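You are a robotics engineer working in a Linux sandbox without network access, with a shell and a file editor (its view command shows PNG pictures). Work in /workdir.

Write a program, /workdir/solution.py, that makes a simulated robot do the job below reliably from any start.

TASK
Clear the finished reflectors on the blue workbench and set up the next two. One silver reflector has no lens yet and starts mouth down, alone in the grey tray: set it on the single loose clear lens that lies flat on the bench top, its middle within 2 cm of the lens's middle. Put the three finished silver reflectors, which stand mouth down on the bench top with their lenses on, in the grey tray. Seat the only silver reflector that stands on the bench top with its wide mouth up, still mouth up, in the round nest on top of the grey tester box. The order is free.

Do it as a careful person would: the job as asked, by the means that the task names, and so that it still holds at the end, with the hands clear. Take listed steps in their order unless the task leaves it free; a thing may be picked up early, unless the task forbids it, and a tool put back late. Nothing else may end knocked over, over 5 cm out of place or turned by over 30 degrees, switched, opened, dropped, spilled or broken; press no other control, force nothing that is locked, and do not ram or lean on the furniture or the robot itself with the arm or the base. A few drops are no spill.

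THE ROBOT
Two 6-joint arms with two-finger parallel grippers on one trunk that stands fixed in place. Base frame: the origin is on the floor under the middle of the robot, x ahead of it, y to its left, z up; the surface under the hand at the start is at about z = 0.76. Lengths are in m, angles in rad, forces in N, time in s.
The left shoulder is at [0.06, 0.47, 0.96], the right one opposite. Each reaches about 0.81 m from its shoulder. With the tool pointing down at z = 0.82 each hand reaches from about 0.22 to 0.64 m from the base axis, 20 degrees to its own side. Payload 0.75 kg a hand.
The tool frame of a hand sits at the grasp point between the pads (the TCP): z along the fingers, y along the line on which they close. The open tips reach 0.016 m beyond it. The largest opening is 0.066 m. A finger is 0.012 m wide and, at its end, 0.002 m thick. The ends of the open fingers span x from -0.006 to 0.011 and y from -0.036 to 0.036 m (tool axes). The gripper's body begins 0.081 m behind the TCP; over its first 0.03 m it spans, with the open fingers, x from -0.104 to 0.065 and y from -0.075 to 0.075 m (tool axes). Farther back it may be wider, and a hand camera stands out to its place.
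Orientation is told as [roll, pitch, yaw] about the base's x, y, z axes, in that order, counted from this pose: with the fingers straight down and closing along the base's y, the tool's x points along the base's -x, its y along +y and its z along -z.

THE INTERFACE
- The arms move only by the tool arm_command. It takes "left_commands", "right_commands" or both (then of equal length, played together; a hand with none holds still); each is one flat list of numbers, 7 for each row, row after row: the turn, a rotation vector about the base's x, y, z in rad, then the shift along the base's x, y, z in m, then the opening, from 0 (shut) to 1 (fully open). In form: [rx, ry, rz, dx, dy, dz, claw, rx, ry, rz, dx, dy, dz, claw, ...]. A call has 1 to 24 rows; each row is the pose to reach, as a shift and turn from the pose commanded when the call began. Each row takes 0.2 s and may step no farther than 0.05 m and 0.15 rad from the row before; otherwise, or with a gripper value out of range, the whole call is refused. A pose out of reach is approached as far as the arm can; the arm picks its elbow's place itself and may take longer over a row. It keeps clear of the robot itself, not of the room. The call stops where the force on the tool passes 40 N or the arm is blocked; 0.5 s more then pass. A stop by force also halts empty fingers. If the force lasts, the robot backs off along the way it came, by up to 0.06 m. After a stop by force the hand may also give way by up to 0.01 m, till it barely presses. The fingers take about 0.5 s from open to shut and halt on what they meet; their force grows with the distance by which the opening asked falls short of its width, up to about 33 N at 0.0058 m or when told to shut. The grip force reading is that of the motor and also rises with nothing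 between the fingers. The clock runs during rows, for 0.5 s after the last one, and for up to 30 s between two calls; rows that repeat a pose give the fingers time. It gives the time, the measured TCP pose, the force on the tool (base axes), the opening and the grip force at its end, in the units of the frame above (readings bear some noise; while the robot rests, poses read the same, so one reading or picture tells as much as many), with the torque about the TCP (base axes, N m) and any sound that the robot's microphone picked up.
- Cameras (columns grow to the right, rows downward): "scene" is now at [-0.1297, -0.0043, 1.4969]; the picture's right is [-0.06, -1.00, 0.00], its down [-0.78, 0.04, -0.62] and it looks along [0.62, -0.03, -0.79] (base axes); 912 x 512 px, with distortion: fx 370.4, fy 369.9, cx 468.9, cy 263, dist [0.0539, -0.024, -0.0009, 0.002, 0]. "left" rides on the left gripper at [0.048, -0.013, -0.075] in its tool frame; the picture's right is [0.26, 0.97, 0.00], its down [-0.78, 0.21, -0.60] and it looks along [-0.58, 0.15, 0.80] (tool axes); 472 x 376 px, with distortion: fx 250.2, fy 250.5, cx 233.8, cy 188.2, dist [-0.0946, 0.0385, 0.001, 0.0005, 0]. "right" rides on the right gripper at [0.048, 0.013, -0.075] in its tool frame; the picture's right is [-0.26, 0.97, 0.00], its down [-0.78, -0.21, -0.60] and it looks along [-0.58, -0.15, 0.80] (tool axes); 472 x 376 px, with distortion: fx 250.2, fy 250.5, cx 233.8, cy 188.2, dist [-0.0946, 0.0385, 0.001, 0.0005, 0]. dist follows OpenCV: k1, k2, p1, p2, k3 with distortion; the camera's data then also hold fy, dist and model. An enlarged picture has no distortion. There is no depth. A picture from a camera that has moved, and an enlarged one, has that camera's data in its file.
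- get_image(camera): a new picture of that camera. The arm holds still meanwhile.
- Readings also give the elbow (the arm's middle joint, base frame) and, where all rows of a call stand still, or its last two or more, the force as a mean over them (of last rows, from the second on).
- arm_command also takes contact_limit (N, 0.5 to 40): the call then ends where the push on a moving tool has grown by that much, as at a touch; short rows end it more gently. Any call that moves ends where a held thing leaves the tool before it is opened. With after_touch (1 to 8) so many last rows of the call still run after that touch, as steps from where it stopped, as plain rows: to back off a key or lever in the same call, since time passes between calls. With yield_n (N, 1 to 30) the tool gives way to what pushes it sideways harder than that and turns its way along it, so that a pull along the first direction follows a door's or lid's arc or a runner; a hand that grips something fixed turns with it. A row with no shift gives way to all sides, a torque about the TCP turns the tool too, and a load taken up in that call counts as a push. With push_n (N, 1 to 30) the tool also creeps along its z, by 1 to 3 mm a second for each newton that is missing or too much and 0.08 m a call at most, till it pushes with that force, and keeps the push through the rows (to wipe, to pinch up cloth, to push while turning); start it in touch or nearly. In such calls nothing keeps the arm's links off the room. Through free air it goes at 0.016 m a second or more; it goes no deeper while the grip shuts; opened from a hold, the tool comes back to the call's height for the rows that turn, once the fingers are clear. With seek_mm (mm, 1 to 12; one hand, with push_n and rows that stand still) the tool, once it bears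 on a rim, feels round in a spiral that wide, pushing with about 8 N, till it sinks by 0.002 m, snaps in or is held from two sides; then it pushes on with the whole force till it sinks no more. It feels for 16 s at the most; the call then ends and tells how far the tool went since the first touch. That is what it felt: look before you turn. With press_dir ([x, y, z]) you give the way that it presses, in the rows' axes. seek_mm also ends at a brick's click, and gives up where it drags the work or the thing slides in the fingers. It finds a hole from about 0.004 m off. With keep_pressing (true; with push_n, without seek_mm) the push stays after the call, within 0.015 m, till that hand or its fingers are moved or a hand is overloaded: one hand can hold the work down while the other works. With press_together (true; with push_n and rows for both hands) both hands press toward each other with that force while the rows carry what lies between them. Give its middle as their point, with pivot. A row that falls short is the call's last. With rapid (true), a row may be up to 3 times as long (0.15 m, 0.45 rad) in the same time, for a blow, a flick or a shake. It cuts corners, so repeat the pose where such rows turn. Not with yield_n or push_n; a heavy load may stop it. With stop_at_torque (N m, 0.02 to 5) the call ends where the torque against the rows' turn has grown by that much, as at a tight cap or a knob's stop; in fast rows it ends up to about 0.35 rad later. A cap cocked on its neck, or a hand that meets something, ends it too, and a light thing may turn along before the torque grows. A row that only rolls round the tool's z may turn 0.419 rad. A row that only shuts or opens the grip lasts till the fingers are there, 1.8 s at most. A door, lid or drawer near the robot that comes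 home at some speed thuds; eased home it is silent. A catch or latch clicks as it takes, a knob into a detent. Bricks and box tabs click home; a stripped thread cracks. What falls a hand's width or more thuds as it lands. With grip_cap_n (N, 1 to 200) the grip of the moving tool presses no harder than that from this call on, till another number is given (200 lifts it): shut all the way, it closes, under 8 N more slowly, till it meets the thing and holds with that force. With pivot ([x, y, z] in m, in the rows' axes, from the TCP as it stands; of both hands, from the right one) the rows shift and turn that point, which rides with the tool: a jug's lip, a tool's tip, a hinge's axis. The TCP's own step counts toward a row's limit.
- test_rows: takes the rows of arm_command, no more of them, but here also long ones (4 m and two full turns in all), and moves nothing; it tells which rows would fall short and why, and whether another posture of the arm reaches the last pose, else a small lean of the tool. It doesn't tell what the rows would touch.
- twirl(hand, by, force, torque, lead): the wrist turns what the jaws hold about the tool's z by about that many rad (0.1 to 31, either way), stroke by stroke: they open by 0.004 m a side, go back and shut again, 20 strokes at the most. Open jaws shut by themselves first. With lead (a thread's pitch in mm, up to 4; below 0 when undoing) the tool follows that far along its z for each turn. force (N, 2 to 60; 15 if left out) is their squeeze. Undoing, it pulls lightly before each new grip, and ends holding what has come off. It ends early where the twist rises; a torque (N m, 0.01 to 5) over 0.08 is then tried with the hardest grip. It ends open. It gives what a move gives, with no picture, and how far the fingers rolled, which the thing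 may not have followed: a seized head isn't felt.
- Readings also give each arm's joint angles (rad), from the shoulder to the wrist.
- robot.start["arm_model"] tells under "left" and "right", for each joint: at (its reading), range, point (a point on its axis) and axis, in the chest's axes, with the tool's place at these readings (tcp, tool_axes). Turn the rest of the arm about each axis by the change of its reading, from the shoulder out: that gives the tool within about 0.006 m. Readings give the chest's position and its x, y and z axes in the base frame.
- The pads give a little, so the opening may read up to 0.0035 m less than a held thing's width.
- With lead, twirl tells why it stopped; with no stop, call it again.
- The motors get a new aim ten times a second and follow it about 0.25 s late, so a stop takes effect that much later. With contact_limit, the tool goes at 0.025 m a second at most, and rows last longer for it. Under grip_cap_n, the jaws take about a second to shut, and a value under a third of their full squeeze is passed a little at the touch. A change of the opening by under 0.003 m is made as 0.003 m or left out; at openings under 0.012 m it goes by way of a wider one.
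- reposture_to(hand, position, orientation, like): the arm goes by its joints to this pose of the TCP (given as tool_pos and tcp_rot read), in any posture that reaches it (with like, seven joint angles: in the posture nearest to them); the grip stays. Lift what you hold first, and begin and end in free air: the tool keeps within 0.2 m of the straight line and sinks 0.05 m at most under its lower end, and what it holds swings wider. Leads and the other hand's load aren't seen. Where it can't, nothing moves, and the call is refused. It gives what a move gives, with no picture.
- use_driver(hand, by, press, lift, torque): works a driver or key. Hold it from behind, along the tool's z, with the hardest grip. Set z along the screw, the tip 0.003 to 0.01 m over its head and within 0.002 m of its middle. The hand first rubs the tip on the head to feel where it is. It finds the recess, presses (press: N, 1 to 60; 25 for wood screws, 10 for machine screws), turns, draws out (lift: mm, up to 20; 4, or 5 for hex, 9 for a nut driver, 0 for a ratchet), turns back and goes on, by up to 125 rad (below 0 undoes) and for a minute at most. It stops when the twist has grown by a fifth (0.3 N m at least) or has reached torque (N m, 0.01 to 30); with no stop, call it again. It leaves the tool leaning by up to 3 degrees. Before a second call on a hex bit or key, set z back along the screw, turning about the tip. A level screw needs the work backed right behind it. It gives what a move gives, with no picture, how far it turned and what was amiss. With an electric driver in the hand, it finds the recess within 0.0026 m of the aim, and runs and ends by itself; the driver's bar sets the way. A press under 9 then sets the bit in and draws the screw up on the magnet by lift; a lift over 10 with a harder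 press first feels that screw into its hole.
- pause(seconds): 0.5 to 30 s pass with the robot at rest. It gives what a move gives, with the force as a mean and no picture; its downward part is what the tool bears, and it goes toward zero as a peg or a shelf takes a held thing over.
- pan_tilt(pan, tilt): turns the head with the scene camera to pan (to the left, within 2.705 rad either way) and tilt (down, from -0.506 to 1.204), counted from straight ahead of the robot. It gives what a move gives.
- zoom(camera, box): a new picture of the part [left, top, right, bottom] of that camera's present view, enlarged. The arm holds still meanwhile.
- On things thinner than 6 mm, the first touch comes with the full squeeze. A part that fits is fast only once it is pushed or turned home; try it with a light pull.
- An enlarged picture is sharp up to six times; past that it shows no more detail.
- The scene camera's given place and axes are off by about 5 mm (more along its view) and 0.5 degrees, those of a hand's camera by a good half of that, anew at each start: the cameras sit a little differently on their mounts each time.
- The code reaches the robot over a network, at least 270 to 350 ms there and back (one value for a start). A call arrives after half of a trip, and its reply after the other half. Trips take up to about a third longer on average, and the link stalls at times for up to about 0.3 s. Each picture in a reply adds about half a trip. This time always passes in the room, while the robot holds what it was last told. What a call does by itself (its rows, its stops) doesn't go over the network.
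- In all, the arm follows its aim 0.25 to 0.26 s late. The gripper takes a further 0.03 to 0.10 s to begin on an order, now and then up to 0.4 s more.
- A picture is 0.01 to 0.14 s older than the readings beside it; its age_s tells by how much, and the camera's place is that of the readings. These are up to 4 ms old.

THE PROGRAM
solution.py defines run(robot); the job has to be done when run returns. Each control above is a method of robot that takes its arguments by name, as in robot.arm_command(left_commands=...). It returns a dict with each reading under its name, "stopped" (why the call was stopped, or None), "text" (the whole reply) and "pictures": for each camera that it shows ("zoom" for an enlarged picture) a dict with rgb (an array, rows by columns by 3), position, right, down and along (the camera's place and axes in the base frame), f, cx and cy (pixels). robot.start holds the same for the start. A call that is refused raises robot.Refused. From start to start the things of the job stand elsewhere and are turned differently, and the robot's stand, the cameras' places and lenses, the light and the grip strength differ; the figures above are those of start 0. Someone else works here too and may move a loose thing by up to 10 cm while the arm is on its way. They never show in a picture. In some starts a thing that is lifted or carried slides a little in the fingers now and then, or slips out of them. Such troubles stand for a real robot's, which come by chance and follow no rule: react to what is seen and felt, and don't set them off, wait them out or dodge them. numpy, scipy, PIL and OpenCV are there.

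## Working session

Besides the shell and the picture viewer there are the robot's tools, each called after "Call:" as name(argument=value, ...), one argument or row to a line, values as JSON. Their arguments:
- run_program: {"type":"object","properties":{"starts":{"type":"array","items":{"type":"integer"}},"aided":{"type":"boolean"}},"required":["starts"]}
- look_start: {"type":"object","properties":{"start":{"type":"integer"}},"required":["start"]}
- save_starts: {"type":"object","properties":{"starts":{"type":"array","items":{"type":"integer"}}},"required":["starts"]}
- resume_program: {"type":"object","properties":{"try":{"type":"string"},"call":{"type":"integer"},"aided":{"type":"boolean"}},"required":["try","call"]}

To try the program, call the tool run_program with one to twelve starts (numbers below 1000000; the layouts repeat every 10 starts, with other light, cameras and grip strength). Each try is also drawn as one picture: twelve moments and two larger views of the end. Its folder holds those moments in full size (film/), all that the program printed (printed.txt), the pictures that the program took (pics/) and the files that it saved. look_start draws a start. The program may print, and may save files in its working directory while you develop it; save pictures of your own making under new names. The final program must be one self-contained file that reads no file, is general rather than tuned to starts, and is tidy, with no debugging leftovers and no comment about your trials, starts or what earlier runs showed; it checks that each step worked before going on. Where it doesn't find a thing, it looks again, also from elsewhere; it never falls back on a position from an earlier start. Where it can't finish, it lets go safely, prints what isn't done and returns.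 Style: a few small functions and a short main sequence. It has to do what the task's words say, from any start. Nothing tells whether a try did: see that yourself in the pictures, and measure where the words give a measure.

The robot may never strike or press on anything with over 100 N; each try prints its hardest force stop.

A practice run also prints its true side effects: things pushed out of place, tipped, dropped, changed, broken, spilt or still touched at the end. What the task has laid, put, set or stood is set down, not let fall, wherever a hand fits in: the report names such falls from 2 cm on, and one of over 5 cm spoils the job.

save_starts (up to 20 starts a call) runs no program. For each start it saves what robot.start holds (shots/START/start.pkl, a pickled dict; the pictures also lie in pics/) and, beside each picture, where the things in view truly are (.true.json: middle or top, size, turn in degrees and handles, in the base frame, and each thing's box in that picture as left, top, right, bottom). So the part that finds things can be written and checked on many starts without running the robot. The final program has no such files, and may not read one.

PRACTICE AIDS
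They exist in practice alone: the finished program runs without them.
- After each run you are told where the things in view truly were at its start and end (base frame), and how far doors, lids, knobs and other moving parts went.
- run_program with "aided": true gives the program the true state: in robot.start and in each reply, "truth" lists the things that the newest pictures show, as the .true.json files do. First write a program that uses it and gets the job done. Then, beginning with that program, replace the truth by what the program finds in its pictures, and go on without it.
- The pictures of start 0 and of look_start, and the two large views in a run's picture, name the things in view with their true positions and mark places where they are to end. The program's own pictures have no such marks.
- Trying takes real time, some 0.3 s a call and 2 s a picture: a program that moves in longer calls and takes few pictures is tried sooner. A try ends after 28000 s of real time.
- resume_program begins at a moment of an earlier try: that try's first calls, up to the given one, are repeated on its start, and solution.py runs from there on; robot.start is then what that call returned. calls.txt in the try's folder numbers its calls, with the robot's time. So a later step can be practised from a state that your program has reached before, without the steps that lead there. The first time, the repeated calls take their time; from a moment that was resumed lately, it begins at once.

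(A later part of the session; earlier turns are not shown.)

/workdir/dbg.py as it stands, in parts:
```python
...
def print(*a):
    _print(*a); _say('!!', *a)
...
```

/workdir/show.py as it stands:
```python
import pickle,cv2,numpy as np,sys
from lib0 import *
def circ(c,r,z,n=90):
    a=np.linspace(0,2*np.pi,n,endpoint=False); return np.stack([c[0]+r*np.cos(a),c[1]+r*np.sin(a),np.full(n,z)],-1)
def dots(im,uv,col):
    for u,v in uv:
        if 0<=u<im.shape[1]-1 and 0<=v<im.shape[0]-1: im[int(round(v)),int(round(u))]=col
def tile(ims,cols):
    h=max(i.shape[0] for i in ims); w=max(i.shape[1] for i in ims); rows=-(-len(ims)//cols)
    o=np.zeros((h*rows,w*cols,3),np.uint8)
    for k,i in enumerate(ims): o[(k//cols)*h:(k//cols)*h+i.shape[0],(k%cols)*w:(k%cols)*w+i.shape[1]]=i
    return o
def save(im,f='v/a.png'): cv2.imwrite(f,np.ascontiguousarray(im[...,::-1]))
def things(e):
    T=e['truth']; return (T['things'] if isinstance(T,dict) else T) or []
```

```bash
cd /workdir && cmp solution.py main_v10.py && echo "solution.py unchanged"
ls runs/019_start4120 runs/019_start4120/film; wc -c runs/019_*/printed.txt | tail -13
python3 - <<'EOF'
import glob,cv2,numpy as np
from show import tile
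ims=[]
for d in sorted(glob.glob('runs/019_start*')):
    P=[cv2.imread(f) for f in sorted(glob.glob(d+'/pics/*scene*.png'))[-1:]]
    im=P[0]; im=cv2.resize(im[90:370,210:770],(560,280)); cv2.putText(im,d[14:],(5,20),0,.7,(255,255,255),2); ims.append(im)
cv2.imwrite('v/final.png',tile(ims,3))
bare=[(414,47,415,52),(468,78,465,85),(336,63,338,66),(427,67,429,64),(446,62,440,63),(466,84,465,85),(446,56,446,56),(469,86,464,85),(457,61,455,65),(394,60,387,62),(416,46,415,52),(465,82,465,85)]
print('bare off lens middle, mm:',[round(float(np.hypot(a-c,b-d)),1) for a,b,c,d in bare])
EOF
```

```text
solution.py unchanged
runs/019_start4120:
calls.txt
film
film.png
pics
printed.txt
solution.py

runs/019_start4120/film:
00_0s.png
01_22s.png
02_42s.png
03_76s.png
04_98s.png
05_124s.png
06_151s.png
07_188s.png
08_222s.png
09_299s.png
10_354s.png
11_401s.png
0 runs/019_start140286/printed.txt
0 runs/019_start265541/printed.txt
0 runs/019_start2797/printed.txt
0 runs/019_start311473/printed.txt
0 runs/019_start4120/printed.txt
0 runs/019_start49959/printed.txt
0 runs/019_start58231/printed.txt
0 runs/019_start6674/printed.txt
0 runs/019_start738/printed.txt
0 runs/019_start85/printed.txt
0 runs/019_start902/printed.txt
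0 runs/019_start999990/printed.txt
0 total
bare off lens middle, mm: [5.1, 7.6, 3.6, 3.6, 6.1, 1.4, 0.0, 5.1, 4.5, 7.3, 6.1, 3.0]
```

View /workdir/runs/019_start58231/film.png

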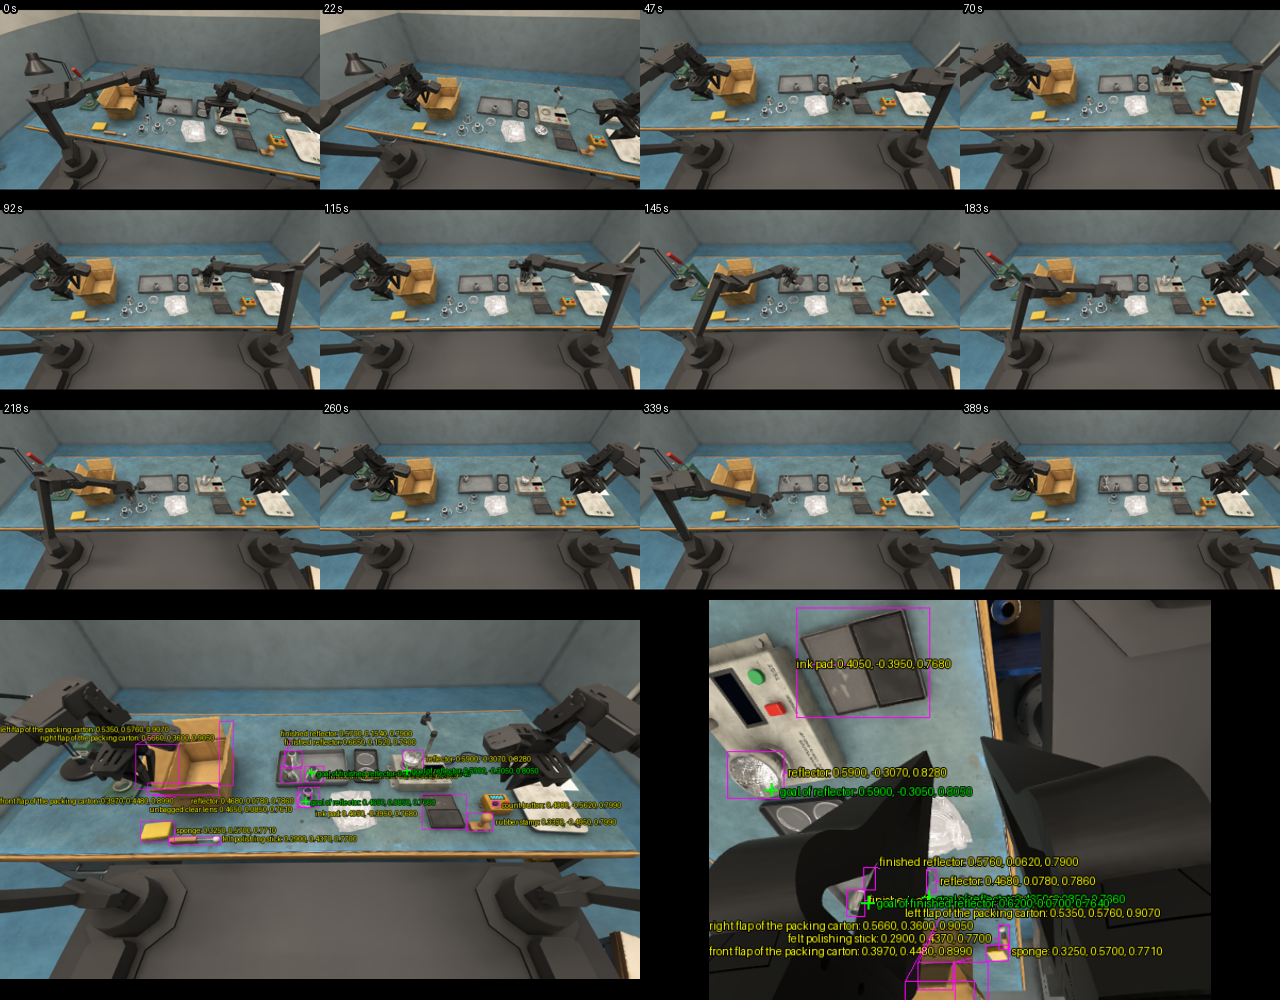

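View /workdir/v/final.png

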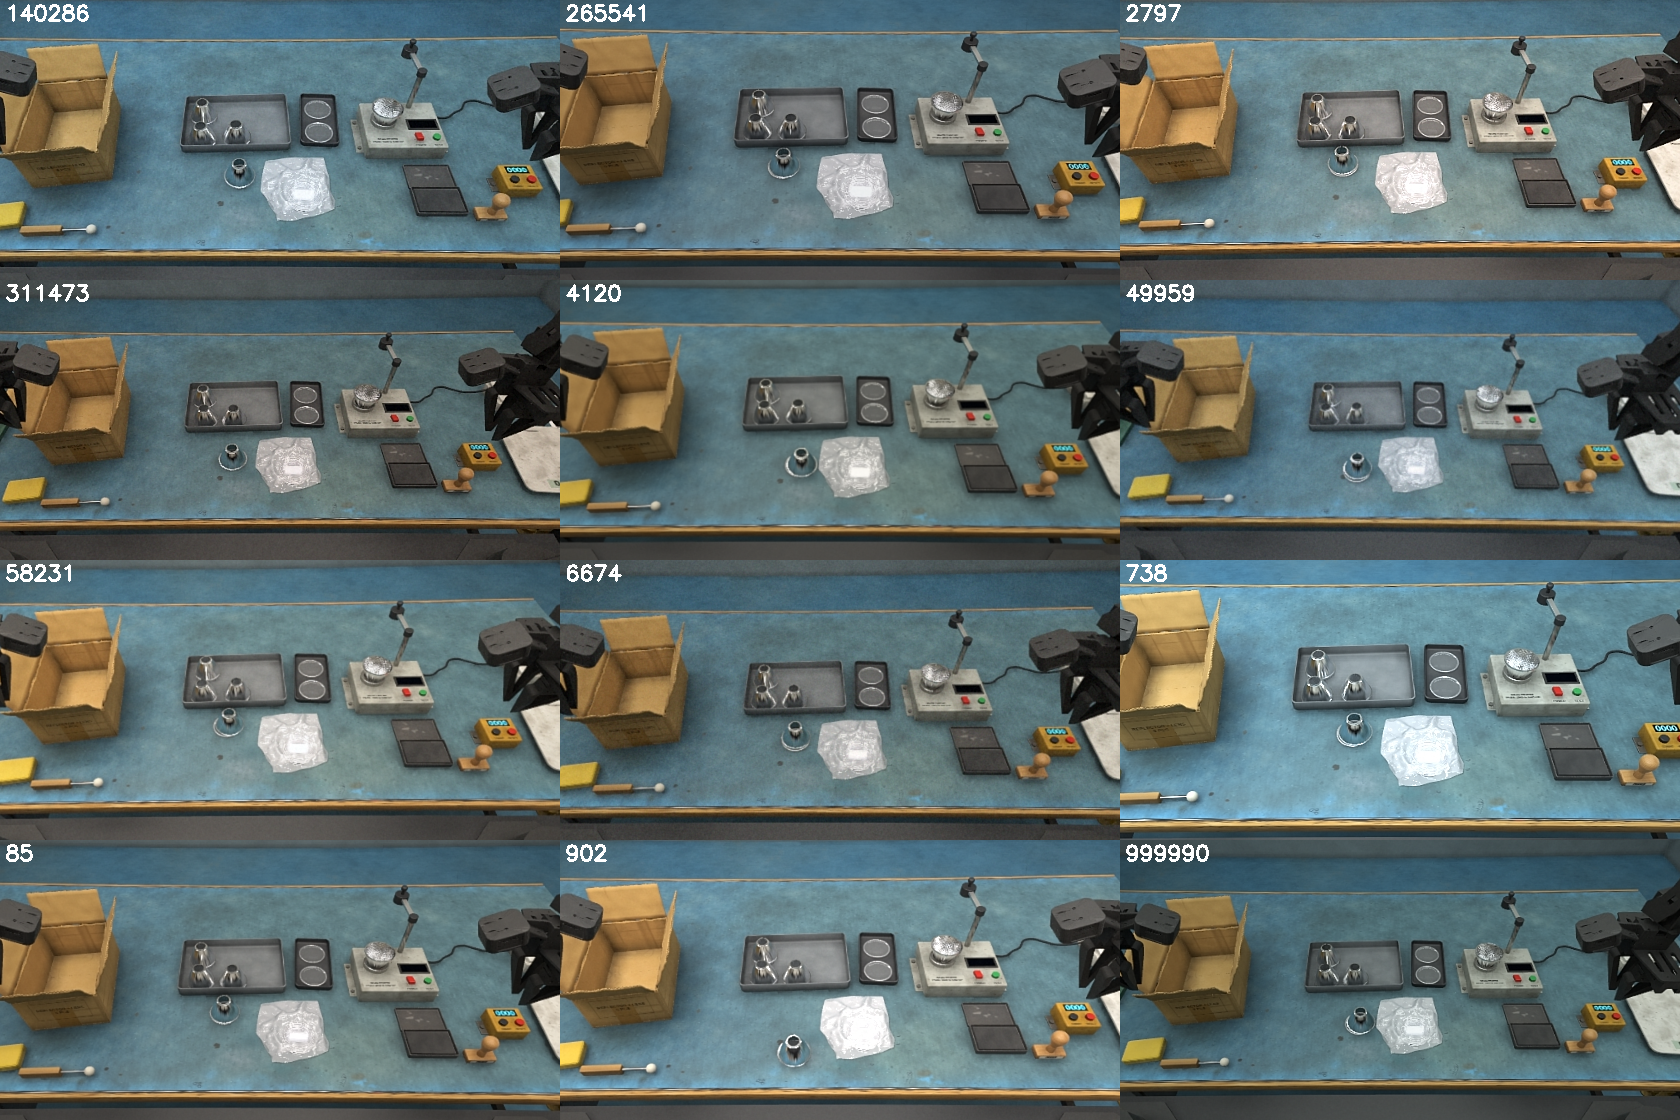

